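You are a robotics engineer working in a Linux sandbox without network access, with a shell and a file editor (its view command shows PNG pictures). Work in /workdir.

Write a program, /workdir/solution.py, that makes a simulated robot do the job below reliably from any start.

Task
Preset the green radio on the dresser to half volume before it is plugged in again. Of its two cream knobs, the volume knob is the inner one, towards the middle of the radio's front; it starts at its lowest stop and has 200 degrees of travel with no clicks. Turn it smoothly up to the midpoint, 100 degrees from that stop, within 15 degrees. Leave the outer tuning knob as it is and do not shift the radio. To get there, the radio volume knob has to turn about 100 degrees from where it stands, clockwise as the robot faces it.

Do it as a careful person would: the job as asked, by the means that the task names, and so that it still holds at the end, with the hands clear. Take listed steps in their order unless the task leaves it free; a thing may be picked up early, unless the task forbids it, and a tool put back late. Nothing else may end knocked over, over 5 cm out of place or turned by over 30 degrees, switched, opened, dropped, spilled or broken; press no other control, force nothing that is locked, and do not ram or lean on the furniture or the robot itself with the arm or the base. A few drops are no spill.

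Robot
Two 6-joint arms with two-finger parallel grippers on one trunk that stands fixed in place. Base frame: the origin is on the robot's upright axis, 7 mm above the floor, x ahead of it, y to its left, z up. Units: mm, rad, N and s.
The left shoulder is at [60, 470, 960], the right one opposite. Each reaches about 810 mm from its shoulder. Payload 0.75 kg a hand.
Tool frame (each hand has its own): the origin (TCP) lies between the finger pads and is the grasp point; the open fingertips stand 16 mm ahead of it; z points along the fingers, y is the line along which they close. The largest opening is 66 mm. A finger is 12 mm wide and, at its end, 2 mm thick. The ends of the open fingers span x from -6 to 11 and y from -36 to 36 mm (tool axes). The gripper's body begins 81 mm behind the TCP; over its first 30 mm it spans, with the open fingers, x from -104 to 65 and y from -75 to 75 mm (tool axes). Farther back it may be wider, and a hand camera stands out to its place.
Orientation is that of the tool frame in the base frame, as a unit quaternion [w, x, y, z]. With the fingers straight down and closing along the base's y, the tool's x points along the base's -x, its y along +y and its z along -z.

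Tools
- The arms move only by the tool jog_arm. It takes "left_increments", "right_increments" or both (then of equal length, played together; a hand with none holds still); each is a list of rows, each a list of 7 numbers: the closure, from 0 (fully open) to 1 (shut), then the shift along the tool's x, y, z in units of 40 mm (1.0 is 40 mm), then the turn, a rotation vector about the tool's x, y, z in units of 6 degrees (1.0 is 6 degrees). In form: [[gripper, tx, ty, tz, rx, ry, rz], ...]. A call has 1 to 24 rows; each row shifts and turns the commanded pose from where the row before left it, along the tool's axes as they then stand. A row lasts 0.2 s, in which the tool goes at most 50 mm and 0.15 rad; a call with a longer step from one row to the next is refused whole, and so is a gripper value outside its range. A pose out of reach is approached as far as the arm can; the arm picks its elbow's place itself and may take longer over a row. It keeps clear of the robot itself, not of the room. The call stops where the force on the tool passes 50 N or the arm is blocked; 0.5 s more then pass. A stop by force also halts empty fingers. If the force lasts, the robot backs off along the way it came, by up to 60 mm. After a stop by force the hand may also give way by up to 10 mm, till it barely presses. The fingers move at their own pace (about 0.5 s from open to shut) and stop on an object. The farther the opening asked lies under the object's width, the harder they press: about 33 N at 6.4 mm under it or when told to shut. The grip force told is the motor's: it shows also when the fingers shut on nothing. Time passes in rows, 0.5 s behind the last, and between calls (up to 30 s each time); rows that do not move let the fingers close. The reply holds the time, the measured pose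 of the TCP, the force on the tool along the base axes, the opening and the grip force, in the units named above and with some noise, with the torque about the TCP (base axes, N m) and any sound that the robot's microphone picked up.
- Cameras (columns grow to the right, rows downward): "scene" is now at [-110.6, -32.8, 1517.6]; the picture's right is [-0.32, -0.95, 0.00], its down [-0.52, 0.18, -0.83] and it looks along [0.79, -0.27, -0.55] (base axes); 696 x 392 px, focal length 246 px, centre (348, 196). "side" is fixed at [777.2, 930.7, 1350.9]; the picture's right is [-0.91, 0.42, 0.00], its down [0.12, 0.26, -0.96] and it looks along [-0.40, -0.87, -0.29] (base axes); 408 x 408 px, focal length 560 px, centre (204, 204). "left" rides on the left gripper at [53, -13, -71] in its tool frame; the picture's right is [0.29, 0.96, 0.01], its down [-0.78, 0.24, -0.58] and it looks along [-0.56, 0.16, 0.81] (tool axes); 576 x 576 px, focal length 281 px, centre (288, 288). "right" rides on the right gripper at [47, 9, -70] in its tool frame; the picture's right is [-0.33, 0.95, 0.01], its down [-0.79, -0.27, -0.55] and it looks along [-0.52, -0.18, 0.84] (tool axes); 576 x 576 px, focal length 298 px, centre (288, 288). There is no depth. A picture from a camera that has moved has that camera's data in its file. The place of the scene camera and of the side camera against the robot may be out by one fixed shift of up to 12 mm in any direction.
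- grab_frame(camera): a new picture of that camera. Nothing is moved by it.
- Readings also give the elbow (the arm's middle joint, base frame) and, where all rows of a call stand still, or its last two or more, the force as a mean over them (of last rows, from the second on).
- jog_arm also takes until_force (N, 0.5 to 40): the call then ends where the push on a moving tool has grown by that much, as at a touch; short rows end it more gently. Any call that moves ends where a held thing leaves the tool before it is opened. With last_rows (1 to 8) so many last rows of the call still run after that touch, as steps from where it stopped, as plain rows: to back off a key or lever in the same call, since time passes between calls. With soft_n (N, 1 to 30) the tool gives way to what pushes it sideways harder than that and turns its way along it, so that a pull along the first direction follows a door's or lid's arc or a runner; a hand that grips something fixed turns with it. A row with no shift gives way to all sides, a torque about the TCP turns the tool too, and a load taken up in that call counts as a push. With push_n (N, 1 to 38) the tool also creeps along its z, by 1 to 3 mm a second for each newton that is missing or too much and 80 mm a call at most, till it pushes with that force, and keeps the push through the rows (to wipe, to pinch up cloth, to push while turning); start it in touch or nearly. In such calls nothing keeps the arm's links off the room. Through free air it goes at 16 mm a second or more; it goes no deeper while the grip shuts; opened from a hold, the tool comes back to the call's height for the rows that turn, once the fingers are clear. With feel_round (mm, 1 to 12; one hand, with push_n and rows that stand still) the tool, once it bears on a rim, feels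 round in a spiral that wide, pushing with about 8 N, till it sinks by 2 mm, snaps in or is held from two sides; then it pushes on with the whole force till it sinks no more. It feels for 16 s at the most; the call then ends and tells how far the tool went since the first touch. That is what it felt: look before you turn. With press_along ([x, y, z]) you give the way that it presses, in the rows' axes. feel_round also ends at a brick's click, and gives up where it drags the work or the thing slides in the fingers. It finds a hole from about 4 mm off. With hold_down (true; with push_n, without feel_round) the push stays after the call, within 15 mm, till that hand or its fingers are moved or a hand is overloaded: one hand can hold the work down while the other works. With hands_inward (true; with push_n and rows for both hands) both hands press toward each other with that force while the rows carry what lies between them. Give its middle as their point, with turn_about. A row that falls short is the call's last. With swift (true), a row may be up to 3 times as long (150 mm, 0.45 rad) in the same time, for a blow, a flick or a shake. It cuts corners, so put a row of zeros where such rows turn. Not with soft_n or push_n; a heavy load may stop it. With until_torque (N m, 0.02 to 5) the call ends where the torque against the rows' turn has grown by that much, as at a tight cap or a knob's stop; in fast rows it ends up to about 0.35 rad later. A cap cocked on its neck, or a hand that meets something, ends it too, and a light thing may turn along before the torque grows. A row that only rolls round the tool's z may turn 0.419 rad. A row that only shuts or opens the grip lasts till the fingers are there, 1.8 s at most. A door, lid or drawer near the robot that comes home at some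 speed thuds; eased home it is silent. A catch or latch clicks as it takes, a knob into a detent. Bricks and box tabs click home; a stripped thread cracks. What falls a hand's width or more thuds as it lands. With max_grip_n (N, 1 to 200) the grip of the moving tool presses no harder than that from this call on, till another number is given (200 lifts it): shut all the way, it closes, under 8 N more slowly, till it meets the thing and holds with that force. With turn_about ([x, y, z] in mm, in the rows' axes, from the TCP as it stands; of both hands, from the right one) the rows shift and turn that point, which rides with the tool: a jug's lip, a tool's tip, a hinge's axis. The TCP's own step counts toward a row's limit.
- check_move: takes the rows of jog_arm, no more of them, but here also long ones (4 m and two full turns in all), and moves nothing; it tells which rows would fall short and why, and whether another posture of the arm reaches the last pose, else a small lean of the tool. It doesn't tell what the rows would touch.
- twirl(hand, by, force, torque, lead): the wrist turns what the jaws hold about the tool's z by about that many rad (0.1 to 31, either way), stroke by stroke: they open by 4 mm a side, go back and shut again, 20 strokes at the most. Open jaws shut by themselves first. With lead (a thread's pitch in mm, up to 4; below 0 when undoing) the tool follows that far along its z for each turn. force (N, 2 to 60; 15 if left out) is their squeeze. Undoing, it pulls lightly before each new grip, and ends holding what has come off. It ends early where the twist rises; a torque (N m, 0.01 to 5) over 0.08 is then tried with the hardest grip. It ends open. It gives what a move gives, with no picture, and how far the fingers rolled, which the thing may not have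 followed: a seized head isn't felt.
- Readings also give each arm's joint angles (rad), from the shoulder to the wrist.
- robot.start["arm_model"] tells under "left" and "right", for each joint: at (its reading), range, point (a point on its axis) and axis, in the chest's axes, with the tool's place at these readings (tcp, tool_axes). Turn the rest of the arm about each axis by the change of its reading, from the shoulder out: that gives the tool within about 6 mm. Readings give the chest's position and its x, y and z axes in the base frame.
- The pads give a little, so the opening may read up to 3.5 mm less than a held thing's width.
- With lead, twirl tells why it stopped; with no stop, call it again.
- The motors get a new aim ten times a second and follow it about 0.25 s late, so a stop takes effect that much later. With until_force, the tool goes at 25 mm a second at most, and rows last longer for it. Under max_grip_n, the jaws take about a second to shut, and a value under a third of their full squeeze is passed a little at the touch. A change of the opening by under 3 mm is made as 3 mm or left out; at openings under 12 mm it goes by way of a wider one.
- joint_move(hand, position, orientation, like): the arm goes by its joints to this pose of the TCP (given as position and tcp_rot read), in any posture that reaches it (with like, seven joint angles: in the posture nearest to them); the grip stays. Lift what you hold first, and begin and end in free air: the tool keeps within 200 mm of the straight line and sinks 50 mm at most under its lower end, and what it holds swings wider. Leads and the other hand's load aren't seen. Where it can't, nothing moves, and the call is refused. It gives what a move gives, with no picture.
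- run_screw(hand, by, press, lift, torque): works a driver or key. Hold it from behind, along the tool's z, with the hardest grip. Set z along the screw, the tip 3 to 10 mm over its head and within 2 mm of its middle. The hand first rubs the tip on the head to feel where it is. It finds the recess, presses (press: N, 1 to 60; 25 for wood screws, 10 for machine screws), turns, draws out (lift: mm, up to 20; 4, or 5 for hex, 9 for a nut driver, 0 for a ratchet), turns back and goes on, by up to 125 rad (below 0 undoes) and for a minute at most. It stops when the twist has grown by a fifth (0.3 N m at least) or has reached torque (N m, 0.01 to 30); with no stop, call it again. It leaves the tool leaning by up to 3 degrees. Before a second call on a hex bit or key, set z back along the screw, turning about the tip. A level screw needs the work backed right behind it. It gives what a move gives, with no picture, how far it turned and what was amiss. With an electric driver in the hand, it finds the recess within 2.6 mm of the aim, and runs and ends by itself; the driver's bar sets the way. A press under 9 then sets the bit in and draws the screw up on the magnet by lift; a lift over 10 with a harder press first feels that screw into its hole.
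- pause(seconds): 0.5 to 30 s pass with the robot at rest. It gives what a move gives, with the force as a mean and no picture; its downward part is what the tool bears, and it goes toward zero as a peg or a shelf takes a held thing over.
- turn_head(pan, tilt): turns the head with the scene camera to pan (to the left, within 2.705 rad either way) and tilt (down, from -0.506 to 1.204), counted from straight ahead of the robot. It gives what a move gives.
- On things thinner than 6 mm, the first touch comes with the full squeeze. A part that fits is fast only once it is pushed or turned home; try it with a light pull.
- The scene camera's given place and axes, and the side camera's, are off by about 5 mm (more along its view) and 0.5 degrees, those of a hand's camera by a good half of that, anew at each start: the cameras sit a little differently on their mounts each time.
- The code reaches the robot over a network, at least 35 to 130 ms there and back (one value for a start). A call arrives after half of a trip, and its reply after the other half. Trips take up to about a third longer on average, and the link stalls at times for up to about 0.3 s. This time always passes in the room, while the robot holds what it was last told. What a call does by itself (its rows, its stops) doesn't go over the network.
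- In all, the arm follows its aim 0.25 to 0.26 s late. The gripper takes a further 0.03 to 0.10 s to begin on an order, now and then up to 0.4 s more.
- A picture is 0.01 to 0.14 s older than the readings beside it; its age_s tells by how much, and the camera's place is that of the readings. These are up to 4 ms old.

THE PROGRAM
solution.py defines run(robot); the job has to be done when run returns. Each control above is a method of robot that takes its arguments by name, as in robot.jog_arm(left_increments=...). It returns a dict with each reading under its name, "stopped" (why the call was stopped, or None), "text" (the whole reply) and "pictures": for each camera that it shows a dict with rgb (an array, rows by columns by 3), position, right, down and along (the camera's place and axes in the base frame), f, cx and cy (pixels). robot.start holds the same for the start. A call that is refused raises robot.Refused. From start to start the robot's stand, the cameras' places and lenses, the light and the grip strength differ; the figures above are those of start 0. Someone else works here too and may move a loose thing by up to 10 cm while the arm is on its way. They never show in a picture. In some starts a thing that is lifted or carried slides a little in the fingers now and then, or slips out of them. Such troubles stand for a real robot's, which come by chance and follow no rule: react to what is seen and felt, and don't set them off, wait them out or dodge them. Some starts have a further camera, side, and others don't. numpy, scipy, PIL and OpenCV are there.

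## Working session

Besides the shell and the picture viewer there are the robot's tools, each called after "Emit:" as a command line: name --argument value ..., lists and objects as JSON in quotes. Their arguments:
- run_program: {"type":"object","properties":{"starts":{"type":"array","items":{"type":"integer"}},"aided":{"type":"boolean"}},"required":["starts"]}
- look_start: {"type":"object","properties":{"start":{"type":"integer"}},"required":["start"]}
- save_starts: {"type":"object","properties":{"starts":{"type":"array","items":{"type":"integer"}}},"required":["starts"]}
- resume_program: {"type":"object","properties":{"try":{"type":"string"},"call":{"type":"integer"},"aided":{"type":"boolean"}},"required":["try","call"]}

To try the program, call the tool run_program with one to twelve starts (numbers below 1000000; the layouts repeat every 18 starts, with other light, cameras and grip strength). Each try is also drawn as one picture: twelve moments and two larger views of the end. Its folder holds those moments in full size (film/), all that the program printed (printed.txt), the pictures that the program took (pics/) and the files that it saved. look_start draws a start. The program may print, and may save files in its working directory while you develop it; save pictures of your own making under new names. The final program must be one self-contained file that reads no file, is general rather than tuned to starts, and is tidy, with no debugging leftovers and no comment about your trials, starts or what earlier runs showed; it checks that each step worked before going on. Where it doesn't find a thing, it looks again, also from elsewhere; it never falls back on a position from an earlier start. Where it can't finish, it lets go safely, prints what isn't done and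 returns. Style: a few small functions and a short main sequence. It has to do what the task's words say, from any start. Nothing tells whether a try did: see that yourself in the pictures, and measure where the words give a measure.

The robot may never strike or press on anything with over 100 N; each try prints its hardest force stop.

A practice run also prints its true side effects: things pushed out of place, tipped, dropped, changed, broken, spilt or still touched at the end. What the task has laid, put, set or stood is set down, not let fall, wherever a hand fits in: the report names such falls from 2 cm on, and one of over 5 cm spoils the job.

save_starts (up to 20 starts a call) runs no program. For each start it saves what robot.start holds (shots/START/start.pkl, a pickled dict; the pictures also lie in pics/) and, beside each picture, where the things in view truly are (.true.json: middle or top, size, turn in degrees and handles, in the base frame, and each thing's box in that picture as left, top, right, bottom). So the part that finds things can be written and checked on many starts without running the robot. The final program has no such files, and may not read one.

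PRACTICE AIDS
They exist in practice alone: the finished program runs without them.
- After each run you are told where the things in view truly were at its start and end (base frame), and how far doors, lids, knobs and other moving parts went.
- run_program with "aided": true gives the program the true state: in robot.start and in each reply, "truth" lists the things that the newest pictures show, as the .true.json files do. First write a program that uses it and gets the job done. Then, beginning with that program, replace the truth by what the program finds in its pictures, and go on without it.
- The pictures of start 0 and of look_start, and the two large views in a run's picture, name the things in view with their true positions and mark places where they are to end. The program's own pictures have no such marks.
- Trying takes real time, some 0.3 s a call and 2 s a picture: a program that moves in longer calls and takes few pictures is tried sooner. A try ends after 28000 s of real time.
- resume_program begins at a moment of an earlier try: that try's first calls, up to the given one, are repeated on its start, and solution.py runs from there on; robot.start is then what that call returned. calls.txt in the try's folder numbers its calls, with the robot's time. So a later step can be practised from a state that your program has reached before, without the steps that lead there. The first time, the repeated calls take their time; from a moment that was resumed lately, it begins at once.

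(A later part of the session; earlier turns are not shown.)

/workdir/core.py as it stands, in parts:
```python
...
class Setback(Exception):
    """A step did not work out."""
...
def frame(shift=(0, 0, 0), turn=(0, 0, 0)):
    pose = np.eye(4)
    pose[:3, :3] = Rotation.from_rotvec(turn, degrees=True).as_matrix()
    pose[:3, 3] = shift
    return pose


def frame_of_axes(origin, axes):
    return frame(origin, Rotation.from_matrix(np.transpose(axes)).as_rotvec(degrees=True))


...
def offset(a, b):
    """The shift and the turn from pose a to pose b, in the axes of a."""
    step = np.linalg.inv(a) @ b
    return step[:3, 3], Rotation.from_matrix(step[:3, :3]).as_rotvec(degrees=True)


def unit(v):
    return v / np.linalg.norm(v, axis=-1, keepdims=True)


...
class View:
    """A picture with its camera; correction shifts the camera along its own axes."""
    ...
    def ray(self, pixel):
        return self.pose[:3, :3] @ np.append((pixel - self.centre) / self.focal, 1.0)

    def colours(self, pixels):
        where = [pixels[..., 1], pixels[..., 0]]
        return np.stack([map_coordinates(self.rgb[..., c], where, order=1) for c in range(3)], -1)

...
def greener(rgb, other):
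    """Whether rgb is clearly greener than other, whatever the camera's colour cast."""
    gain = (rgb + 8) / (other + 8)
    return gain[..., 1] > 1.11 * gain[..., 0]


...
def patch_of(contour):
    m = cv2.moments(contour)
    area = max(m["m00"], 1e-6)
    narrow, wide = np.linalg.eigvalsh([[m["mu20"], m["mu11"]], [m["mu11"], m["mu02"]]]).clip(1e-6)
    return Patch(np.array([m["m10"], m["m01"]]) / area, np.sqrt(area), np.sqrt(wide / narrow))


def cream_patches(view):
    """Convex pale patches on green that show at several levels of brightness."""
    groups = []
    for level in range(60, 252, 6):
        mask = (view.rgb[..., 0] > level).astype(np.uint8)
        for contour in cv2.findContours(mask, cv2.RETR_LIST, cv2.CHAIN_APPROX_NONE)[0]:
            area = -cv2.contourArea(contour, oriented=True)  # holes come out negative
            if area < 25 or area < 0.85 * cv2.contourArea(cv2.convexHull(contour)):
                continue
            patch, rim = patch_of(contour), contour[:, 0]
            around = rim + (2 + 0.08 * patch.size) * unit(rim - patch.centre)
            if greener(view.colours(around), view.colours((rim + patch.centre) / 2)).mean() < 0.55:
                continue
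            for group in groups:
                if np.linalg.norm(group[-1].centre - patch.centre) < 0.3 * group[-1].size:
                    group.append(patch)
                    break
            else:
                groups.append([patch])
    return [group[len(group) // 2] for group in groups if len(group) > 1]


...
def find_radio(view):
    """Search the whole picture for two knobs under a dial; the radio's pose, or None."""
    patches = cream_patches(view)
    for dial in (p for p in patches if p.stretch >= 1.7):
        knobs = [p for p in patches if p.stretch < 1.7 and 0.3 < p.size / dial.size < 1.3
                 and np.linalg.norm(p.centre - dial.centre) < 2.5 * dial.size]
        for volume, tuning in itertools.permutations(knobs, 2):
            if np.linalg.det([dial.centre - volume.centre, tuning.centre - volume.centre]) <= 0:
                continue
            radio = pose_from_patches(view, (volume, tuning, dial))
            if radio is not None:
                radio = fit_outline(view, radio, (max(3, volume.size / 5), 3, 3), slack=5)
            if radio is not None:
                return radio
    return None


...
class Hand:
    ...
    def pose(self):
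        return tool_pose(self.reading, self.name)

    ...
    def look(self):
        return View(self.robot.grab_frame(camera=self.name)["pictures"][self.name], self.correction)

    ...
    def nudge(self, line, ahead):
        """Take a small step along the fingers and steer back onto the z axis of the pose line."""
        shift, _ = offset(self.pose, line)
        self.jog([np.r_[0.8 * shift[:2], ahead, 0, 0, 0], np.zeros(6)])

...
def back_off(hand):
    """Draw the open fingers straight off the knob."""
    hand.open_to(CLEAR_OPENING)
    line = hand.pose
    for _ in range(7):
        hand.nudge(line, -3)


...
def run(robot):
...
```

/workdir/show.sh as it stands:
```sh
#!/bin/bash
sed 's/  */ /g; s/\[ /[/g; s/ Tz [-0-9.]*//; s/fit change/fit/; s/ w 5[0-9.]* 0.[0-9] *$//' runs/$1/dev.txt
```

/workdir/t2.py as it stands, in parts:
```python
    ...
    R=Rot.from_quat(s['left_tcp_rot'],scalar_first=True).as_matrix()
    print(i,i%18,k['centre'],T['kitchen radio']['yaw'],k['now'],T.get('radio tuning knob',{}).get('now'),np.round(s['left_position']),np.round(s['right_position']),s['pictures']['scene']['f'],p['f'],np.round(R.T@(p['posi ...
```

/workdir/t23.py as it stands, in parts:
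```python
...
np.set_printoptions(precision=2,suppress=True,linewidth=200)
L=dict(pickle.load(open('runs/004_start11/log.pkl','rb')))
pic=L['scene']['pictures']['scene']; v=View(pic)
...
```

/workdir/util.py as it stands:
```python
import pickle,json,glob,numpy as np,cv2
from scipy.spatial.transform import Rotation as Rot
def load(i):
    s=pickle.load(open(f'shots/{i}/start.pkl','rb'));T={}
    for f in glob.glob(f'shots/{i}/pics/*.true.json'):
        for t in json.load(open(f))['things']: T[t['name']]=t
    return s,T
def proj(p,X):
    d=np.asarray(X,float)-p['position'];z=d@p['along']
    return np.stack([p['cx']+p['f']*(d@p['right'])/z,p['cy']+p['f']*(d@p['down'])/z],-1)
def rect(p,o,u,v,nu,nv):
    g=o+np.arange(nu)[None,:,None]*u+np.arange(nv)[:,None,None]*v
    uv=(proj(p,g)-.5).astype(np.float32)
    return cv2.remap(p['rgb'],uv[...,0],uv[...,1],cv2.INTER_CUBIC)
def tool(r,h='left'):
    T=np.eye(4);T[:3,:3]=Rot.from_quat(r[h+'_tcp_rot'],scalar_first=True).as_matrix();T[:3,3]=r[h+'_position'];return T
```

```bash
cd /workdir && cat > t25.py <<'EOF'
import subprocess
s0=open('core.py').read()
def variant(name,*reps):
    s=s0
    for a,b in reps:
        assert a in s,a; s=s.replace(a,b)
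    open('vv.py','w').write(s); print('==',name); print(subprocess.run('python -B t24.py vv 10',shell=True,capture_output=True,text=True).stdout[:700])
fr=lambda x:('.mean() < 0.55:','.mean() < %s:'%x)
op=lambda k:('mask = (view.rgb[..., 0] > level).astype(np.uint8)','mask = cv2.morphologyEx((view.rgb[..., 0] > level).astype(np.uint8), cv2.MORPH_OPEN, %s)'%k)
variant('frac.4',fr(.4))
variant('frac.3',fr(.3))
variant('frac.4 open3',fr(.4),op('np.ones((3,3))'))
variant('frac.3 open3',fr(.3),op('np.ones((3,3))'))
variant('frac.3 open3 conv.75',fr(.3),op('np.ones((3,3))'),('area < 0.85','area < 0.75'))
EOF
python t25.py
```

```text
== frac.4
scene 150 missed 25 err [11.55 21.63 26.33  0.57  3.38  5.51] time 0.1
   [('11', ''), ('11', 'g1.21 c0.99 b0.7 n2'), ('11', 'g1.03 c0.96 b0.4 n3'), ('11', 'g0.84 c0.97 b0.1 n1'), ('11', 'g1.13 c1.10 b0.5 n1'), ('11', 'g1.09 c1.10 b0.9 n0'), ('11', 'g1.18 c0.93 b0.9 n3'), ('16', ''), ('16', 'g1.06 c1.11 b0.9 n2'), ('16', 'g0.64 c0.97 b0.1 n4'), ('16', 'g1.02 c0.89 b0.2 n0'), ('16', 'g0.92 c1.06 b0.3 n1')]
hand 150 missed 0 err [21.92 39.75 39.77  1.07  4.15  4.25] time 0.2
   []

== frac.3
scene 150 missed 26 err [11.57 21.64 26.33  0.6   3.42  5.51] time 0.1
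   [('11', ''), ('11', 'g1.21 c0.99 b0.7 n2'), ('11', 'g1.03 c0.96 b0.4 n3'), ('11', 'g0.84 c0.97 b0.1 n1'), ('11', 'g1.13 c1.10 b0.5 n1'), ('11', 'g1.09 c1.10 b0.9 n0'), ('11', 'g1.18 c0.93 b0.9 n3'), ('16', ''), ('16', 'g1.06 c1.11 b0.9 n2'), ('16', 'g0.64 c0.97 b0.1 n4'), ('16', 'g1.02 c0.89 b0.2 n0'), ('16', 'g0.92 c1.06 b0.3 n1')]
hand 150 missed 0 err [21.92 39.75 39.77  1.07  4.15  4.25] time 0.3
   []

== frac.4 open3
scene 150 missed 13 err [11.56 21.24 27.2   0.57  2.95  5.62] time 0.1
   [('11', ''), ('11', 'g1.21 c0.99 b0.7 n2'), ('11', 'g1.03 c0.96 b0.4 n3'), ('11', 'g0.84 c0.97 b0.1 n1'), ('11', 'g1.13 c1.10 b0.5 n1'), ('11', 'g1.09 c1.10 b0.9 n0'), ('11', 'g1.18 c0.93 b0.9 n3'), ('16', 'g1.02 c0.89 b0.2 n0'), ('16', 'g0.83 c0.91 b1.0 n3'), ('16', 'g0.97 c1.07 b0.8 n0'), ('9', 'g1.04 c0.90 b0.5 n1'), ('9', 'g0.91 c0.98 b0.9 n1')]
hand 150 missed 0 err [21.92 39.75 39.77  1.07  4.15  4.25] time 0.3
   []

== frac.3 open3
scene 150 missed 12 err [11.58 21.23 27.2   0.58  2.95  5.62] time 0.1
   [('11', ''), ('11', 'g1.21 c0.99 b0.7 n2'), ('11', 'g1.03 c0.96 b0.4 n3'), ('11', 'g0.84 c0.97 b0.1 n1'), ('11', 'g1.13 c1.10 b0.5 n1'), ('11', 'g1.09 c1.10 b0.9 n0'), ('11', 'g1.18 c0.93 b0.9 n3'), ('16', 'g0.83 c0.91 b1.0 n3'), ('16', 'g0.97 c1.07 b0.8 n0'), ('9', 'g1.04 c0.90 b0.5 n1'), ('9', 'g0.91 c0.98 b0.9 n1'), ('9', 'g1.06 c0.96 b0.4 n2')]
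hand 150 missed 0 err [21.92 39.75 39.77  1.07  4.15  4.25] time 0.4
   []

== frac.3 open3 conv.75
scene 150 missed 13 err [11.59 21.4  27.2   0.59  2.95  5.62] time 0.2
   [('11', 'g1.21 c0.99 b0.7 n2'), ('11', 'g1.13 c1.10 b0.5 n1'), ('11', 'g1.09 c1.10 b0.9 n0'), ('11', 'g1.18 c0.93 b0.9 n3'), ('16', 'g0.83 c0.91 b1.0 n3'), ('16', 'g0.97 c1.07 b0.8 n0'), ('9', ''), ('9', 'g0.99 c1.10 b0.7 n4'), ('9', 'g0.97 c0.93 b0.6 n4'), ('9', 'g1.04 c0.90 b0.5 n1'), ('9', 'g0.91 c0.98 b0.9 n1'), ('9', 'g0.93 c0.98 b0.4 n2')]
hand 150 missed 0 err [21.92 39.75 39.77  1.07  4.15  4.25] time 0.4
   []
```

```bash
cd /workdir && python - <<'EOF'
s=open('t25.py').read(); s=s[:s.index("variant('frac.4',")]
s+='''
el=lambda k:'cv2.getStructuringElement(cv2.MORPH_ELLIPSE,(%d,%d))'%(k,k)
variant('frac.4 el5',fr(.4),op(el(5)))
variant('frac.4 sq5',fr(.4),op('np.ones((5,5))'))
variant('frac.55 sq5',fr(.55),op('np.ones((5,5))'))
variant('frac.4 el7',fr(.4),op(el(7)))
'''
open('t25.py','w').write(s)
EOF
python t25.py
```

```text
== frac.4 el5
scene 150 missed 10 err [11.56 21.16 27.03  0.59  3.01  5.48] time 0.1
   [('11', ''), ('11', 'g1.21 c0.99 b0.7 n2'), ('11', 'g1.03 c0.96 b0.4 n3'), ('11', 'g1.13 c1.10 b0.5 n1'), ('11', 'g1.09 c1.10 b0.9 n0'), ('11', 'g1.18 c0.93 b0.9 n3'), ('16', 'g1.06 c1.11 b0.9 n2'), ('9', 'g1.04 c0.90 b0.5 n1'), ('9', 'g0.91 c0.98 b0.9 n1'), ('9', 'g1.06 c0.96 b0.4 n2')]
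hand 150 missed 0 err [21.92 39.75 39.77  1.07  4.15  4.25] time 0.4
   []

== frac.4 sq5
scene 150 missed 9 err [11.61 20.98 26.79  0.62  2.69  5.54] time 0.1
   [('11', ''), ('11', 'g1.21 c0.99 b0.7 n2'), ('11', 'g1.03 c0.96 b0.4 n3'), ('11', 'g1.13 c1.10 b0.5 n1'), ('11', 'g1.09 c1.10 b0.9 n0'), ('11', 'g1.18 c0.93 b0.9 n3'), ('9', 'g1.04 c0.90 b0.5 n1'), ('9', 'g0.91 c0.98 b0.9 n1'), ('9', 'g1.06 c0.96 b0.4 n2')]
hand 150 missed 0 err [21.92 39.75 39.77  1.08  4.15  4.25] time 0.5
   []

== frac.55 sq5
scene 150 missed 14 err [11.55 21.07 27.67  0.61  2.71  5.9 ] time 0.1
   [('11', ''), ('11', 'g1.21 c0.99 b0.7 n2'), ('11', 'g1.03 c0.96 b0.4 n3'), ('11', 'g1.13 c1.10 b0.5 n1'), ('11', 'g1.09 c1.10 b0.9 n0'), ('11', 'g1.18 c0.93 b0.9 n3'), ('16', ''), ('16', 'g0.97 c1.07 b0.8 n0'), ('6', 'g1.08 c0.89 b0.4 n3'), ('9', 'g0.97 c0.93 b0.6 n4'), ('9', 'g1.04 c0.90 b0.5 n1'), ('9', 'g0.91 c0.98 b0.9 n1')]
hand 150 missed 0 err [21.92 39.75 39.77  1.07  4.15  4.25] time 0.3
   []

== frac.4 el7
scene 150 missed 15 err [11.62 21.74 57.14  0.57  3.26 83.32] time 0.1
   [('11', 'g1.21 c0.99 b0.7 n2'), ('11', 'g1.03 c0.96 b0.4 n3'), ('11', 'g1.13 c1.10 b0.5 n1'), ('11', 'g1.09 c1.10 b0.9 n0'), ('11', 'g1.18 c0.93 b0.9 n3'), ('16', ''), ('16', 'g1.06 c1.11 b0.9 n2'), ('16', 'g1.02 c0.89 b0.2 n0'), ('16', 'g0.97 c1.07 b0.8 n0'), ('9', ''), ('9', 'g0.99 c1.10 b0.7 n4'), ('9', 'g0.97 c0.93 b0.6 n4')]
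hand 150 missed 0 err [21.92 39.75 39.77  1.07  4.15  4.25] time 0.5
   []
```

```bash
cd /workdir && cat > t26.py <<'EOF'
from util import *
from core import *
np.set_printoptions(precision=2,suppress=True,linewidth=200)
L=dict(pickle.load(open('runs/004_start11/log.pkl','rb')))
view=View(L['scene']['pictures']['scene'])
for level in range(130, 252, 12):
    mask = (view.rgb[..., 0] > level).astype(np.uint8)
    for contour in cv2.findContours(mask, cv2.RETR_LIST, cv2.CHAIN_APPROX_NONE)[0]:
        area = -cv2.contourArea(contour, oriented=True)
        if area<25: continue
        patch, rim = patch_of(contour), contour[:, 0]
        if np.linalg.norm(patch.centre-(384,212))>8: continue
        around = rim + (2 + 0.08 * patch.size) * unit(rim - patch.centre)
        print(level,area,'conv %.2f'%(area/cv2.contourArea(cv2.convexHull(contour))),'gr %.2f'%greener(view.colours(around), view.colours((rim + patch.centre) / 2)).mean(),'%.2f'%patch.stretch)
EOF
python t26.py
```

```text
166 173.5 conv 0.90 gr 0.69 1.31
178 153.5 conv 0.88 gr 0.70 1.29
190 140.0 conv 0.88 gr 0.67 1.27
202 131.5 conv 0.89 gr 0.70 1.30
214 122.5 conv 0.88 gr 0.65 1.35
226 101.5 conv 0.89 gr 0.59 1.26
238 87.0 conv 0.96 gr 0.59 1.37
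250 57.0 conv 0.88 gr 0.30 1.46
```

```bash
cd /workdir && python - <<'EOF'
s=open('core.py').read()
def rep(a,b):
    global s
    assert s.count(a)==1,(s.count(a),a)
    s=s.replace(a,b)
rep('''                if np.linalg.norm(group[-1].centre - patch.centre) < 0.3 * group[-1].size:
''','''                last = group[-1]
                if np.linalg.norm(last.centre - patch.centre) < 0.3 * patch.size and last.size < 2 * patch.size:
''')
rep('''            if radio is not None:
                return radio
    return None
''','''            if radio is not None and radio[2, 0] > 0.95 and radio[:3, 2] @ unit(view.ray(volume.centre)) > 0.3:
                return radio
    return None
''')
rep('''two knobs under a dial; the radio's pose, or None."""''','''two knobs under a dial, upright and facing the camera; their pose."""''')
open('core.py','w').write(s)
s=open('t25.py').read(); s=s[:s.index("variant('frac.4 el5',")].replace('vv 10','vv 20')
s+='''
variant('as is')
variant('frac.4',fr(.4))
variant('frac.4 sq3',fr(.4),op('np.ones((3,3))'))
variant('frac.4 conv.8',fr(.4),('area < 0.85','area < 0.8'))
'''
open('t25.py','w').write(s)
EOF
python t25.py
```

```text
== as is
scene 300 missed 5 err [11.55 21.49 26.07  0.62  3.46  5.54] time 0.1
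   [('14', 'g0.58 c1.16 b1.0 n3'), ('4', 'g1.18 c0.94 b0.7 n1'), ('6', 'g1.08 c0.89 b0.4 n3'), ('0', 'g0.73 c1.02 b0.3 n2'), ('0', 'g1.09 c0.87 b0.9 n4')]
hand 300 missed 1 err [21.92 39.75 39.77  1.07  4.14  4.25] time 0.2
   [('1', 'g1.16 c0.90 b0.6 n0')]

== frac.4
scene 300 missed 1 err [11.57 21.57 26.33  0.68  3.45  5.51] time 0.1
   [('0', 'g0.73 c1.02 b0.3 n2')]
hand 300 missed 1 err [21.92 39.75 39.77  1.07  4.14  4.25] time 0.3
   [('1', 'g1.16 c0.90 b0.6 n0')]

== frac.4 sq3
scene 300 missed 0 err [11.57 21.17 27.2   0.63  3.06  5.62] time 0.1
   []
hand 300 missed 1 err [21.93 39.75 39.77  1.06  4.13  4.25] time 0.3
   [('1', 'g1.16 c0.90 b0.6 n0')]

== frac.4 conv.8
scene 300 missed 0 err [11.57 21.45 26.95  0.65  3.41  5.49] time 0.2
   []
hand 300 missed 1 err [21.92 39.75 39.77  1.07  4.14  4.25] time 0.6
   [('1', 'g1.16 c0.90 b0.6 n0')]
```

```bash
cd /workdir && sed -i 's/\.mean() < 0\.55:/.mean() < 0.4:/; s/area < 0\.85 \*/area < 0.8 */' core.py && cat > t27.py <<'EOF'
from util import *
from core import *
import os
np.set_printoptions(precision=0,suppress=True,linewidth=200)
res={}
for i in sorted(int(d) for d in os.listdir('shots') if d.isdigit()):
    s,T=load(i)
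    k=T.get('radio volume knob')
    for cam,p in s['pictures'].items():
        r=find_radio(View(p))
        if r is None: res.setdefault(cam,[]).append('-'); continue
        if k is None: res.setdefault(cam,[]).append('?'); continue
        a=unit(np.array(k['axis']));tr=frame_of_axes(k['pivot'],[(0,0,1),np.cross(a,(0,0,1)),a])
        sh,tn=offset(tr,r); res.setdefault(cam,[]).append('%.0f/%.0f'%(np.linalg.norm(sh),abs(tn[0])))
for c in res: print(c,*res[c])
EOF
python t27.py; cat core.py devtail.py > solution.py
```

```text
scene - - - 4/1 15/1 11/1 13/0 14/1 22/2 7/2 - 10/1 9/0 12/0 - - - 9/1 22/0 - 8/1 8/1 26/0 13/1 19/1 17/1 9/0 7/0 17/1 1/1 10/0 15/0 12/1 12/1 5/1 13/1 16/1 12/1
right - 18/3 24/2 - - 10/3 12/3 - - 16/2 8/2 9/3 - - 15/1 24/2 15/3 - - - - - - 7/3 7/3 - - 14/3 - 8/3 - - - - 17/3 - - -
left - - - - - - - 11/1 - - - - - - - - - - - - - - - - - 16/1 - - - - - - - - - - - -
side - - - - - - - - - - - - - - - - - - - - - - 7/1 - - - - - - - 17/1 - - - - - - -
```

Emit:
run_program --starts '[41,2,10,12,13,15,17,25]'

```text
start 41: the program ran to its end; ended at 59 s after 45 calls; force stops 0; side effects: none; picture: runs/008_start41/film.png
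truly, at the start (base frame, mm): radio volume knob middle [626.0, -68.0, 957.0], turned to 0.0 degrees (shut 0.0, open 200.0); radio tuning knob middle [605.0, -124.0, 957.0], turned to 0.0 degrees (shut 0.0, open 280.0); kitchen radio middle [694.0, -59.0, 980.0], turned -111.0 degrees
truly, at the end (base frame, mm): radio volume knob middle [626.0, -68.0, 957.0], turned to 99.7 degrees (shut 0.0, open 200.0)
truly, parts that move: radio volume knob turns from 0 (shut) to 200 (open) degrees: 0 at the start, 0 to 99.7 on the way, 99.7 at the end; radio tuning knob turns from 0 (shut) to 280 (open) degrees: 0 at the start, 0 to 0 on the way, 0 at the end; left dresser drawer slides from 0 (shut) to 323 (open) mm: 0 at the start, 0 to 0 on the way, 0 at the end
Done: the volume knob stands 98 degrees from its stop, going by its pointer.

start 2: the program ran to its end; ended at 61 s after 47 calls; force stops 0; side effects: none; picture: runs/008_start2/film.png
truly, at the start (base frame, mm): radio volume knob middle [539.0, 39.0, 967.0], turned to 0.0 degrees (shut 0.0, open 200.0); radio tuning knob middle [523.0, -19.0, 967.0], turned to 0.0 degrees (shut 0.0, open 280.0); kitchen radio middle [606.0, 53.0, 990.0], turned -106.0 degrees; radio cord middle [652.0, -92.0, 924.0]
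truly, at the end (base frame, mm): radio volume knob middle [540.0, 38.0, 967.0], turned to 99.6 degrees (shut 0.0, open 200.0)
truly, parts that move: radio volume knob turns from 0 (shut) to 200 (open) degrees: 0 at the start, 0 to 99.6 on the way, 99.6 at the end; radio tuning knob turns from 0 (shut) to 280 (open) degrees: 0 at the start, 0 to 0 on the way, 0 at the end; left dresser drawer slides from 0 (shut) to 323 (open) mm: 0 at the start, 0 to 0 on the way, 0 at the end
Done: the volume knob stands 98 degrees from its stop, going by its pointer.

start 10: the program ran to its end; ended at 63 s after 49 calls; force stops 0; side effects: none; picture: runs/008_start10/film.png
truly, at the start (base frame, mm): radio volume knob middle [549.0, 8.0, 947.0], turned to 0.0 degrees (shut 0.0, open 200.0); radio tuning knob middle [528.0, -48.0, 947.0], turned to 0.0 degrees (shut 0.0, open 280.0); kitchen radio middle [617.0, 17.0, 970.0], turned -110.0 degrees; radio cord middle [645.0, -109.0, 903.0]; radio plug middle [674.0, -167.0, 901.0], turned 169.0 degrees
truly, at the end (base frame, mm): radio volume knob middle [549.0, 8.0, 947.0], turned to 100.2 degrees (shut 0.0, open 200.0)
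truly, parts that move: radio volume knob turns from 0 (shut) to 200 (open) degrees: 0 at the start, 0 to 100.2 on the way, 100.2 at the end; radio tuning knob turns from 0 (shut) to 280 (open) degrees: 0 at the start, 0 to 0 on the way, 0 at the end; left dresser drawer slides from 0 (shut) to 323 (open) mm: 0 at the start, 0 to 0 on the way, 0 at the end
Done: the volume knob stands 100 degrees from its stop, going by its pointer.

start 12: the program ran to its end; ended at 63 s after 45 calls; force stops 0; side effects: none; picture: runs/008_start12/film.png
truly, at the start (base frame, mm): radio volume knob middle [558.0, 46.0, 953.0], turned to 0.0 degrees (shut 0.0, open 200.0); radio tuning knob middle [541.0, -11.0, 953.0], turned to 0.0 degrees (shut 0.0, open 280.0); kitchen radio middle [625.0, 60.0, 976.0], turned -107.0 degrees; radio cord middle [672.0, -91.0, 909.0]; radio plug middle [727.0, -161.0, 907.0], turned -166.0 degrees
truly, at the end (base frame, mm): radio volume knob middle [558.0, 46.0, 953.0], turned to 99.8 degrees (shut 0.0, open 200.0)
truly, parts that move: radio volume knob turns from 0 (shut) to 200 (open) degrees: 0 at the start, 0 to 99.8 on the way, 99.8 at the end; radio tuning knob turns from 0 (shut) to 280 (open) degrees: 0 at the start, 0 to 0 on the way, 0 at the end; left dresser drawer slides from 0 (shut) to 323 (open) mm: 0 at the start, 0 to 0 on the way, 0 at the end
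Done: the volume knob stands 101 degrees from its stop, going by its pointer.

start 13: the program ran to its end; ended at 63 s after 45 calls; force stops 0; side effects: none; picture: runs/008_start13/film.png
truly, at the start (base frame, mm): radio volume knob middle [563.0, 12.0, 964.0], turned to 0.0 degrees (shut 0.0, open 200.0); radio tuning knob middle [545.0, -46.0, 964.0], turned to 0.0 degrees (shut 0.0, open 280.0); kitchen radio middle [630.0, 24.0, 986.0], turned -107.0 degrees; radio cord middle [673.0, -122.0, 920.0]
truly, at the end (base frame, mm): radio volume knob middle [563.0, 11.0, 964.0], turned to 99.6 degrees (shut 0.0, open 200.0)
truly, parts that move: radio volume knob turns from 0 (shut) to 200 (open) degrees: 0 at the start, 0 to 99.6 on the way, 99.6 at the end; radio tuning knob turns from 0 (shut) to 280 (open) degrees: 0 at the start, 0 to 0 on the way, 0 at the end; left dresser drawer slides from 0 (shut) to 323 (open) mm: 0 at the start, 0 to 0 on the way, 0 at the end
Done: the volume knob stands 100 degrees from its stop, going by its pointer.

start 15: the program ran to its end; ended at 63 s after 45 calls; force stops 0; side effects: none; picture: runs/008_start15/film.png
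truly, at the start (base frame, mm): radio volume knob middle [567.0, 50.0, 960.0], turned to 0.0 degrees (shut 0.0, open 200.0); radio tuning knob middle [550.0, -7.0, 960.0], turned to 0.0 degrees (shut 0.0, open 280.0); kitchen radio middle [634.0, 64.0, 983.0], turned -107.0 degrees; radio cord middle [673.0, -70.0, 916.0]
truly, at the end (base frame, mm): radio volume knob middle [567.0, 50.0, 960.0], turned to 99.4 degrees (shut 0.0, open 200.0)
truly, parts that move: radio volume knob turns from 0 (shut) to 200 (open) degrees: 0 at the start, 0 to 99.4 on the way, 99.4 at the end; radio tuning knob turns from 0 (shut) to 280 (open) degrees: 0 at the start, 0 to 0 on the way, 0 at the end; left dresser drawer slides from 0 (shut) to 323 (open) mm: 0 at the start, 0 to 0 on the way, 0 at the end
Done: the volume knob stands 97 degrees from its stop, going by its pointer.

start 17: the program ran to its end; ended at 60 s after 45 calls; force stops 0; side effects: none; picture: runs/008_start17/film.png
truly, at the start (base frame, mm): radio volume knob middle [565.0, 9.0, 949.0], turned to 0.0 degrees (shut 0.0, open 200.0); radio tuning knob middle [547.0, -48.0, 949.0], turned to 0.0 degrees (shut 0.0, open 280.0); kitchen radio middle [633.0, 22.0, 971.0], turned -107.0 degrees; radio cord middle [671.0, -111.0, 904.0]; radio plug middle [712.0, -173.0, 902.0], turned 180.0 degrees
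truly, at the end (base frame, mm): radio volume knob middle [565.0, 9.0, 949.0], turned to 99.5 degrees (shut 0.0, open 200.0)
truly, parts that move: radio volume knob turns from 0 (shut) to 200 (open) degrees: 0 at the start, 0 to 99.5 on the way, 99.5 at the end; radio tuning knob turns from 0 (shut) to 280 (open) degrees: 0 at the start, 0 to 0 on the way, 0 at the end; left dresser drawer slides from 0 (shut) to 323 (open) mm: 0 at the start, 0 to 0 on the way, 0 at the end
Done: the volume knob stands 99 degrees from its stop, going by its pointer.

start 25: the program ran to its end; ended at 61 s after 47 calls; force stops 0; side effects: none; picture: runs/008_start25/film.png
truly, at the start (base frame, mm): radio volume knob middle [468.0, 410.0, 962.0], turned to 0.0 degrees (shut 0.0, open 200.0); radio tuning knob middle [495.0, 356.0, 962.0], turned to 0.0 degrees (shut 0.0, open 280.0); kitchen radio middle [508.0, 465.0, 984.0], turned -63.0 degrees
truly, at the end (base frame, mm): radio volume knob middle [468.0, 410.0, 962.0], turned to 99.7 degrees (shut 0.0, open 200.0); kitchen radio middle [508.0, 465.0, 984.0], turned -63.0 degrees; radio tuning knob middle [495.0, 356.0, 962.0], turned to 0.0 degrees (shut 0.0, open 280.0)
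truly, parts that move: radio volume knob turns from 0 (shut) to 200 (open) degrees: 0 at the start, 0 to 99.7 on the way, 99.7 at the end; radio tuning knob turns from 0 (shut) to 280 (open) degrees: 0 at the start, 0 to 0 on the way, 0 at the end; left dresser drawer slides from 0 (shut) to 323 (open) mm: 0 at the start, 0 to 0 on the way, 0 at the end
Done: the volume knob stands 102 degrees from its stop, going by its pointer.
```

```bash
cd /workdir && ./show.sh 008_start41 | sed -n '3,8p;16,60p'; echo; ./show.sh 008_start2 | sed -n '20,42p'
```

```text
 fit [1.2 0.1 -1. ] [3.2 1.7 0.3] tool [203.9 491.1 -260.1] [-115.3 -19.5 118. ] ptr 249
9.4 joi l 0 [157.9 -382. -297.3] [76.1 19.7 -78. ] F [-5.1 3.2 1.4] w 65.9 0.1 [33. 4. 0. 94. -62. 80. -17.]
11.4 joi l 0 [22.6 -4.5 -146.8] [0.7 0.5 -0.4] F [-9.4 13.5 4. ] w 65.9 0.1 [59. 41. 0. 85. -124. 51. -43.]
13.3 jog l 2 [24.3 2.1 -145.9] [-0.6 0.7 0. ] F [-6.4 9.4 0.4]
 fit [0.9 0. -3.6] [7.2 1.2 1.9] tool [12.5 9.6 -156.1] [-2. -1.9 -1.9] ptr 1
15.8 jog l 9 [7. 1.4 -96.4] [0. 0.8 -0.7] F [-13.6 15.9 4.2]
25.1 jog l 3 [1. 3.4 -48. ] [-0.4 -0. -50.2] F [-17.7 19.7 5.7]
 fit [-0.3 0.3 0.2] [-0. -0.1 -0. ] tool [1.3 3.1 -48.2] [-0.4 0.1 -50.2] ptr 0
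26.4 jog l 3 [-0.4 -0. -33.8] [0.1 0. -50. ] F [-18.2 19.3 5.2]
 fit [-1. 0.4 -0.1] [0. -0.1 0. ] tool [0.5 -0.5 -33.7] [-0. 0.2 -50. ] ptr 358
27.4 jog l 2 [0.1 -0.2 -30.3] [0.1 0.1 -49.9] F [-17.7 20.8 6.6]
 fit [-0.3 0.2 -0.1] [0. -0. -0.] tool [0.4 -0.4 -30.2] [0. 0.2 -49.9] ptr 358
28.5 jog l 2 [0.1 0. -26. ] [-0.1 0.1 -50. ] F [-18. 19.6 6.8]
 fit [-0.3 0. 0. ] [0. -0.1 -0. ] tool [0.4 -0. -26. ] [-0.1 0.2 -50. ] ptr 358
31.1 jog l 5 [0.3 -0.4 -25.2] [-0.3 0.4 -49.9] F [-11.7 12.5 5.1] w 32.3 15.2 [51. 67. 0. 36. -110. 35. -19.]
36.5 jog l 24 [0.5 0.5 -25.6] [0.1 0.4 49. ] F [3.2 -1.6 2.7] w 32.2 16.5 
38.2 jog l 5 [-4.3 -0.2 -25.8] [-0.1 0.2 49.9] F [-11.1 11.4 3.7]
40.4 jog l 8 [-2. -0.3 -25.5] [-0. 0.2 0.4] F [-14.6 17. 7.1]
42.0 jog l 5 [-2. -0.3 -25.5] [0.1 0.2 0.3] F [-14.7 16.6 6.5]
42.9 jog l 2 [-8.6 -1.3 -26.9] [0.1 -0.1 0.5] F [9.9 -10.5 -1.7]
43.9 jog l 2 [-19.1 -0.1 -29.7] [0. -1. 1.1] F [17.3 -17.9 -7.2]
44.8 jog l 2 [-13.5 -0.6 -33.1] [-0.1 -1.4 1.4] F [20.9 -21.9 -11.7]
45.8 jog l 2 [-4. -0.2 -36.2] [-0.1 -1.4 1.4] F [20.2 -22.5 -10.7]
46.7 jog l 2 [-3.1 -0.6 -38.2] [0.1 -1.6 1.4] F [20.6 -23.2 -10.3]
47.7 jog l 2 [-1. 0.4 -41.6] [-0.1 -1.6 1.4] F [20. -23.5 -8.8]
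48.6 jog l 2 [-2.1 0. -45.1] [-0.1 -1.6 1.4] F [20.6 -22.2 -9.2]
51.2 jog l 10 [3.4 -1.5 -59.9] [0.3 0.5 49.7] F [17.4 -20.6 -10.5]
 fit [-0.4 -0.1 0. ] [0.1 -0.1 -0. ] tool [1.8 -0.4 -60. ] [0.1 0.1 49.6] ptr 100
53.1 jog l 6 [0.8 -0.1 -60.6] [0.1 -0.1 25.9] F [8. -7.2 -6.9]
 fit [-0.2 -0.2 0.3] [-0. 0.1 -0. ] tool [1.1 0.2 -60.9] [0.1 -0.2 25.9] ptr 99
55.4 jog l 8 [24.9 2.5 -154.7] [-1.6 -0.5 -2.6] F [11.8 -17.2 -7.8] w 65.9 0.0 
57.3 joi l 0 [132.2 -381.7 -281.4] [76.3 14.9 -76.5] F [15.2 -9.8 0.9] w 65.9 0.0 [34. 6. 0. 93. -62. 80. -17.]
59.3 joi l 0 [175.5 -354.8 -543.1] [-119. -15.2 114.5] F [10.1 -2.2 7.4] w 65.9 0.0 [9. -31. 0. 102. 0. 110. 8.]

 fit [-0.4 -0.1 0.1] [0. -0.1 0. ] tool [1.1 0.5 -46.4] [-0.1 0.1 -50.5] ptr 357
27.3 jog l 3 [-1.4 0.1 -35.8] [0.1 -0.2 -50. ] F [-10.2 13.5 2.3]
 fit [0. -0.3 -0.3] [0.1 0. 0. ] tool [-1.4 0.3 -35.5] [0. -0.2 -50. ] ptr 0
28.3 jog l 2 [0.8 -0. -30.3] [-0.1 -0.2 -50.1] F [-11.7 13.9 3.4]
 fit [0. 0. 0.1] [0.1 0.1 0. ] tool [0.8 -0.1 -30.3] [-0.1 -0.3 -50.1] ptr 358
29.4 jog l 2 [0.7 -0.8 -26. ] [0. -0.2 -50.3] F [-12.6 13.8 3.7]
 fit [0.1 0.2 0.4] [0. 0. 0.] tool [0.6 -1. -26.4] [0. -0.2 -50.3] ptr 358
30.4 jog l 2 [-1. -0.2 -25.3] [0. -0.3 -50.1] F [-10.8 14.4 4. ]
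 fit [-0.1 -0. -0.2] [-0. -0. -0.] tool [-0.9 -0.1 -25.1] [0.1 -0.2 -50.1] ptr 359
33.0 jog l 5 [-0.7 1.1 -24.5] [-0.1 -0.3 -49.8] F [-11.5 12.5 3.8] w 32.8 16.3 [54. 38. 0. 91. -129. 52. 17.]
38.4 jog l 24 [-0.8 -0.7 -23.8] [0. -0.2 49.7] F [-12.1 14.6 5. ] w 32.8 15.5 
40.1 jog l 5 [-0.7 -0.9 -23.6] [0.1 -0.3 50. ] F [-10.7 14.7 3.9]
42.3 jog l 8 [-1.7 0.5 -23.8] [-0.2 -0.3 0.3] F [-7.3 8.9 4.4]
43.8 jog l 5 [-1.7 0.5 -23.8] [-0.3 -0.3 0.2] F [-6.8 7.8 4.1]
44.8 jog l 2 [-1.4 0.2 -23.6] [-0.2 -0.2 0.2] F [5.3 -6.5 2.4]
45.7 jog l 2 [-2.7 -0.3 -25.2] [-0.1 -0.2 0.2] F [6.6 -7.3 1.1]
46.8 jog l 2 [-6.9 0.1 -28.8] [-0.1 -0.5 0.7] F [8.6 -9.9 -1.6]
47.7 jog l 2 [-11.9 -0.3 -31.5] [-0.2 -1.2 0.8] F [12. -14.4 -6.4]
48.7 jog l 2 [-5.6 0.6 -34.8] [-0. -1.1 1. ] F [11.5 -15.3 -9.5]
49.6 jog l 2 [-2.3 0.8 -37.4] [-0. -1.1 1. ] F [11.9 -14.7 -9.5]
50.6 jog l 2 [-2.5 0.6 -40.8] [-0.1 -1.4 1.2] F [12. -15.7 -8. ]
53.1 jog l 10 [0.9 -1.1 -60.2] [0.4 0.2 49.7] F [11. -14.5 -8. ]
 fit [0.3 0.9 0.6] [-0.1 0.1 -0. ] tool [0.8 -1.5 -60.7] [0.2 -0.2 49.7] ptr 100
```

View /workdir/runs/008_start2/film.png

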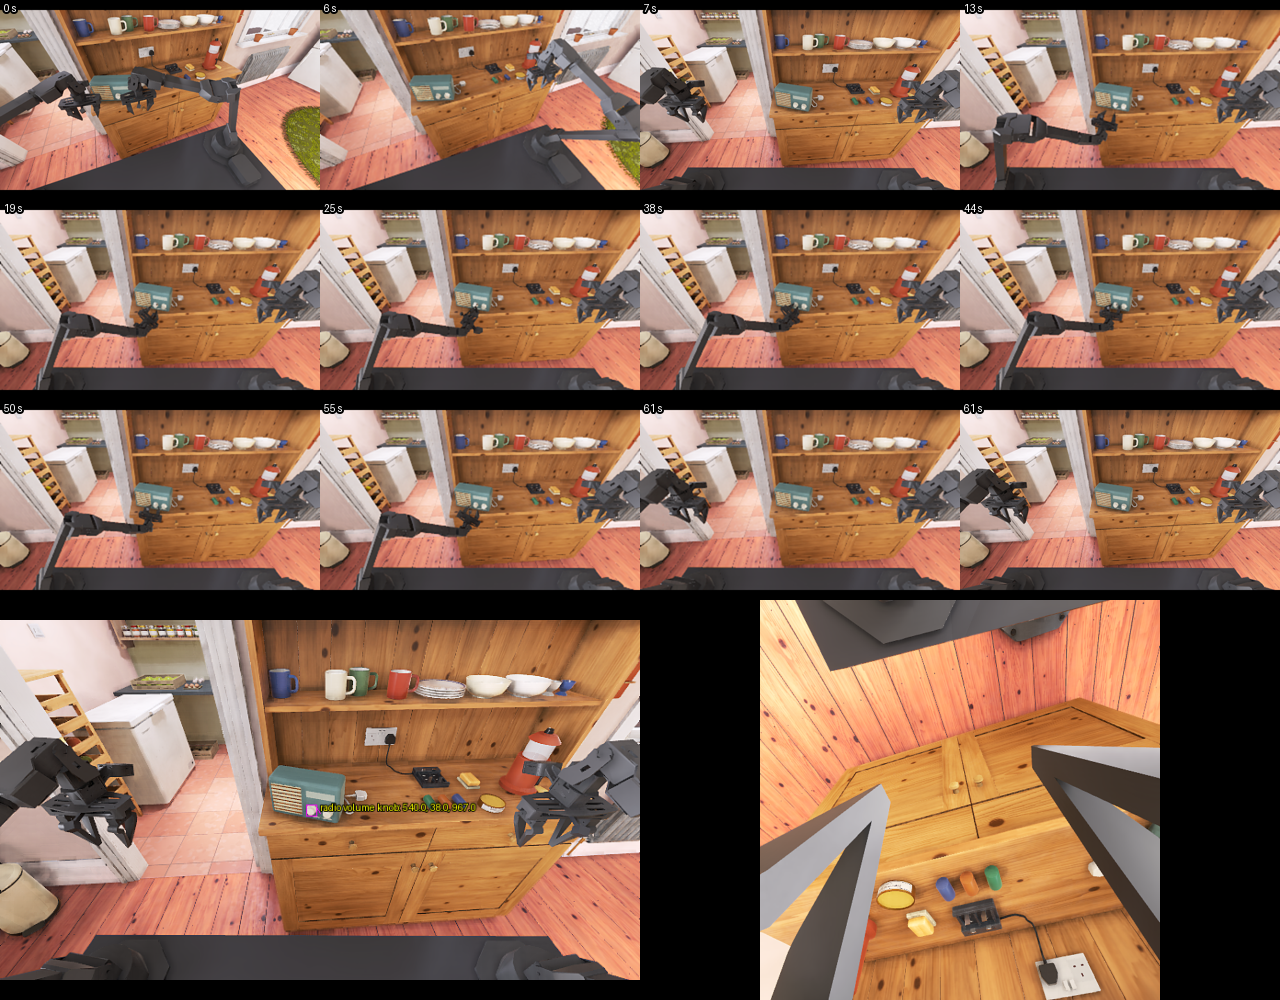

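```bash
cd /workdir && python - <<'EOF'
s=open('core.py').read()
a='''    for _ in range(7):
        hand.nudge(line, -3)
'''
assert a in s
s=s.replace(a,'''    for step in np.linspace(1, 4, 10):
        hand.nudge(line, -step)
''')
open('core.py','w').write(s)
from util import load
plan={18:'left10',19:'right10',20:'near',21:'slip',22:'over',26:'righthand',24:'lost',27:'noptr'}
table={tuple(load(i)[0]['left_position']):f for i,f in plan.items()}
open('faults.py','w').write('''

_FAULTS = %r
_run2 = run
def run(robot):
    global survey, choose_hand, follow, pointer_angle, twist
    key = min(_FAULTS, key=lambda k: np.linalg.norm(np.subtract(k, robot.start['left_position'])))
    f = _FAULTS[key]; print('FAULT', f); n = [0]
    s0, c0, f0, t0 = survey, choose_hand, follow, twist
    if f in ('left10', 'right10', 'near'):
        def survey(r):
            n[0] += 1; d = {'left10': frame((0, -100, 0), (8, 0, 0)), 'right10': frame((0, 100, 0), (-8, 0, 0)), 'near': frame((0, 60, -70))}[f]
            return s0(r) @ (d if n[0] == 1 else np.eye(4))
    if f in ('slip', 'over'):
        def twist(h, p, force):
            n[0] += 1
            if n[0] == 1: p.turned += 35 if f == 'slip' else -14
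            t0(h, p, force)
    if f == 'righthand':
        choose_hand = lambda hands, radio: c0(hands[1:], radio)
    if f == 'lost':
        def follow(v, r):
            n[0] += 1
            if n[0] in (8, 18): raise Setback('injected')
            return f0(v, r)
    if f == 'noptr':
        pointer_angle = lambda v, r: None
    _run2(robot)
''' % table)
print(table)
EOF
cat core.py devtail.py faults.py > solution.py
```

```text
{(308.1, 175.1, 1055.4): 'left10', (273.8, 97.9, 1096.3): 'right10', (261.7, 127.0, 1124.7): 'near', (321.5, 149.6, 1059.0): 'slip', (333.6, 120.4, 1051.7): 'over', (280.6, 74.1, 1056.2): 'righthand', (306.2, 178.7, 1061.2): 'lost', (260.7, 128.4, 1097.2): 'noptr'}
```

Emit:
run_program --starts '[18,19,20,21,22,24,26,27]'

```text
start 18: the program ran to its end; ended at 63 s after 48 calls; force stops 0; side effects: none; picture: runs/009_start18/film.png
truly, at the start (base frame, mm): radio volume knob middle [536.0, 60.0, 950.0], turned to 0.0 degrees (shut 0.0, open 200.0); radio tuning knob middle [521.0, 2.0, 950.0], turned to 0.0 degrees (shut 0.0, open 280.0); kitchen radio middle [603.0, 76.0, 973.0], turned -105.0 degrees; radio cord middle [651.0, -68.0, 907.0]; radio plug middle [668.0, -136.0, 904.0], turned 169.0 degrees
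truly, at the end (base frame, mm): radio volume knob middle [537.0, 60.0, 950.0], turned to 99.8 degrees (shut 0.0, open 200.0)
truly, parts that move: radio volume knob turns from 0 (shut) to 200 (open) degrees: 0 at the start, 0 to 99.8 on the way, 99.8 at the end; radio tuning knob turns from 0 (shut) to 280 (open) degrees: 0 at the start, 0 to 0 on the way, 0 at the end; left dresser drawer slides from 0 (shut) to 323 (open) mm: 0 at the start, 0 to 0 on the way, 0 at the end
FAULT left10
Done: the volume knob stands 98 degrees from its stop, going by its pointer.

start 19: the program ran to its end; ended at 66 s after 48 calls; force stops 0; side effects: none; picture: runs/009_start19/film.png
truly, at the start (base frame, mm): radio volume knob middle [554.0, -24.0, 959.0], turned to 0.0 degrees (shut 0.0, open 200.0); radio tuning knob middle [532.0, -80.0, 959.0], turned to 0.0 degrees (shut 0.0, open 280.0); kitchen radio middle [622.0, -16.0, 982.0], turned -111.0 degrees; radio cord middle [645.0, -170.0, 921.0]; radio plug middle [652.0, -234.0, 913.0], turned -168.0 degrees
truly, at the end (base frame, mm): radio volume knob middle [554.0, -25.0, 959.0], turned to 99.7 degrees (shut 0.0, open 200.0)
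truly, parts that move: radio volume knob turns from 0 (shut) to 200 (open) degrees: 0 at the start, 0 to 99.7 on the way, 99.7 at the end; radio tuning knob turns from 0 (shut) to 280 (open) degrees: 0 at the start, 0 to 0 on the way, 0 at the end; left dresser drawer slides from 0 (shut) to 323 (open) mm: 0 at the start, 0 to 0 on the way, 0 at the end
FAULT right10
Done: the volume knob stands 100 degrees from its stop, going by its pointer.

start 20: the program ran to its end; ended at 66 s after 50 calls; force stops 0; side effects: none; picture: runs/009_start20/film.png
truly, at the start (base frame, mm): radio volume knob middle [539.0, 39.0, 967.0], turned to 0.0 degrees (shut 0.0, open 200.0); radio tuning knob middle [523.0, -19.0, 967.0], turned to 0.0 degrees (shut 0.0, open 280.0); kitchen radio middle [606.0, 53.0, 990.0], turned -106.0 degrees; radio cord middle [652.0, -92.0, 924.0]
truly, at the end (base frame, mm): radio volume knob middle [540.0, 38.0, 967.0], turned to 100.2 degrees (shut 0.0, open 200.0)
truly, parts that move: radio volume knob turns from 0 (shut) to 200 (open) degrees: 0 at the start, 0 to 100.2 on the way, 100.2 at the end; radio tuning knob turns from 0 (shut) to 280 (open) degrees: 0 at the start, 0 to 0 on the way, 0 at the end; left dresser drawer slides from 0 (shut) to 323 (open) mm: 0 at the start, 0 to 0 on the way, 0 at the end
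FAULT near
Done: the volume knob stands 99 degrees from its stop, going by its pointer.

start 21: the program ran to its end; ended at 104 s after 81 calls; force stops 0; side effects: none; picture: runs/009_start21/film.png
truly, at the start (base frame, mm): radio volume knob middle [604.0, -16.0, 953.0], turned to 0.0 degrees (shut 0.0, open 200.0); radio tuning knob middle [582.0, -72.0, 953.0], turned to 0.0 degrees (shut 0.0, open 280.0); kitchen radio middle [672.0, -7.0, 975.0], turned -111.0 degrees; radio cord middle [705.0, -156.0, 909.0]
truly, at the end (base frame, mm): radio volume knob middle [604.0, -17.0, 953.0], turned to 99.3 degrees (shut 0.0, open 200.0)
truly, parts that move: radio volume knob turns from 0 (shut) to 200 (open) degrees: 0 at the start, 0 to 99.3 on the way, 99.3 at the end; radio tuning knob turns from 0 (shut) to 280 (open) degrees: 0 at the start, 0 to 0 on the way, 0 at the end; left dresser drawer slides from 0 (shut) to 323 (open) mm: 0 at the start, 0 to 0 on the way, 0 at the end
FAULT slip
Done: the volume knob stands 96 degrees from its stop, going by its pointer.

start 22: the program ran to its end; ended at 103 s after 77 calls; force stops 0; side effects: none; picture: runs/009_start22/film.png
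truly, at the start (base frame, mm): radio volume knob middle [538.0, 12.0, 947.0], turned to 0.0 degrees (shut 0.0, open 200.0); radio tuning knob middle [524.0, -47.0, 947.0], turned to 0.0 degrees (shut 0.0, open 280.0); kitchen radio middle [604.0, 29.0, 970.0], turned -103.0 degrees; radio cord middle [655.0, -111.0, 904.0]
truly, at the end (base frame, mm): radio volume knob middle [538.0, 11.0, 947.0], turned to 101.9 degrees (shut 0.0, open 200.0)
truly, parts that move: radio volume knob turns from 0 (shut) to 200 (open) degrees: 0 at the start, 0 to 113.2 on the way, 101.9 at the end; radio tuning knob turns from 0 (shut) to 280 (open) degrees: 0 at the start, 0 to 0 on the way, 0 at the end; left dresser drawer slides from 0 (shut) to 323 (open) mm: 0 at the start, 0 to 0 on the way, 0 at the end
FAULT over
Done: the volume knob stands 101 degrees from its stop, going by its pointer.

start 24: the program ran to its end; ended at 132 s after 107 calls; force stops 0; side effects: none; picture: runs/009_start24/film.png
truly, at the start (base frame, mm): radio volume knob middle [617.0, 23.0, 956.0], turned to 0.0 degrees (shut 0.0, open 200.0); radio tuning knob middle [597.0, -33.0, 956.0], turned to 0.0 degrees (shut 0.0, open 280.0); kitchen radio middle [685.0, 32.0, 978.0], turned -110.0 degrees
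truly, at the end (base frame, mm): radio volume knob middle [617.0, 23.0, 956.0], turned to 98.6 degrees (shut 0.0, open 200.0)
truly, parts that move: radio volume knob turns from 0 (shut) to 200 (open) degrees: 0 at the start, 0 to 98.6 on the way, 98.6 at the end; radio tuning knob turns from 0 (shut) to 280 (open) degrees: 0 at the start, 0 to 0 on the way, 0 at the end; left dresser drawer slides from 0 (shut) to 323 (open) mm: 0 at the start, 0 to 0 on the way, 0 at the end
FAULT lost
Attempt 1 of 5 ended early: injected.
Attempt 2 of 5 ended early: injected.
Done: the volume knob stands 98 degrees from its stop, going by its pointer.

start 26: the program ran to its end; ended at 64 s after 54 calls; force stops 0; side effects: none; picture: runs/009_start26/film.png
truly, at the start (base frame, mm): radio volume knob middle [579.0, -108.0, 950.0], turned to 0.0 degrees (shut 0.0, open 200.0); radio tuning knob middle [552.0, -162.0, 950.0], turned to 0.0 degrees (shut 0.0, open 280.0); kitchen radio middle [647.0, -107.0, 973.0], turned -117.0 degrees; radio cord middle [656.0, -239.0, 907.0]; radio plug middle [655.0, -300.0, 904.0], turned 160.0 degrees; left dresser drawer middle [691.0, -278.0, 771.0], slid to 0.0 (shut 0.0, open 323.0)
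truly, at the end (base frame, mm): radio volume knob middle [579.0, -108.0, 950.0], turned to 99.5 degrees (shut 0.0, open 200.0); green rechargeable cell middle [592.0, -584.0, 909.0], turned -97.0 degrees
truly, parts that move: radio volume knob turns from 0 (shut) to 200 (open) degrees: 0 at the start, 0 to 99.5 on the way, 99.5 at the end; radio tuning knob turns from 0 (shut) to 280 (open) degrees: 0 at the start, 0 to 0 on the way, 0 at the end; left dresser drawer slides from 0 (shut) to 323 (open) mm: 0 at the start, 0 to 0 on the way, 0 at the end
FAULT righthand
Done: the volume knob stands 100 degrees from its stop, going by its pointer.

start 27: the program ran to its end; ended at 77 s after 60 calls; force stops 0; side effects: none; picture: runs/009_start27/film.png
truly, at the start (base frame, mm): radio volume knob middle [607.0, 26.0, 964.0], turned to 0.0 degrees (shut 0.0, open 200.0); radio tuning knob middle [593.0, -32.0, 964.0], turned to 0.0 degrees (shut 0.0, open 280.0); kitchen radio middle [674.0, 43.0, 987.0], turned -104.0 degrees
truly, at the end (base frame, mm): radio volume knob middle [607.0, 26.0, 964.0], turned to 99.6 degrees (shut 0.0, open 200.0)
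truly, parts that move: radio volume knob turns from 0 (shut) to 200 (open) degrees: 0 at the start, 0 to 99.6 on the way, 99.6 at the end; radio tuning knob turns from 0 (shut) to 280 (open) degrees: 0 at the start, 0 to 0 on the way, 0 at the end; left dresser drawer slides from 0 (shut) to 323 (open) mm: 0 at the start, 0 to 0 on the way, 0 at the end
FAULT noptr
Done: the volume knob stands 99 degrees from its stop, going by the wrist alone.
```

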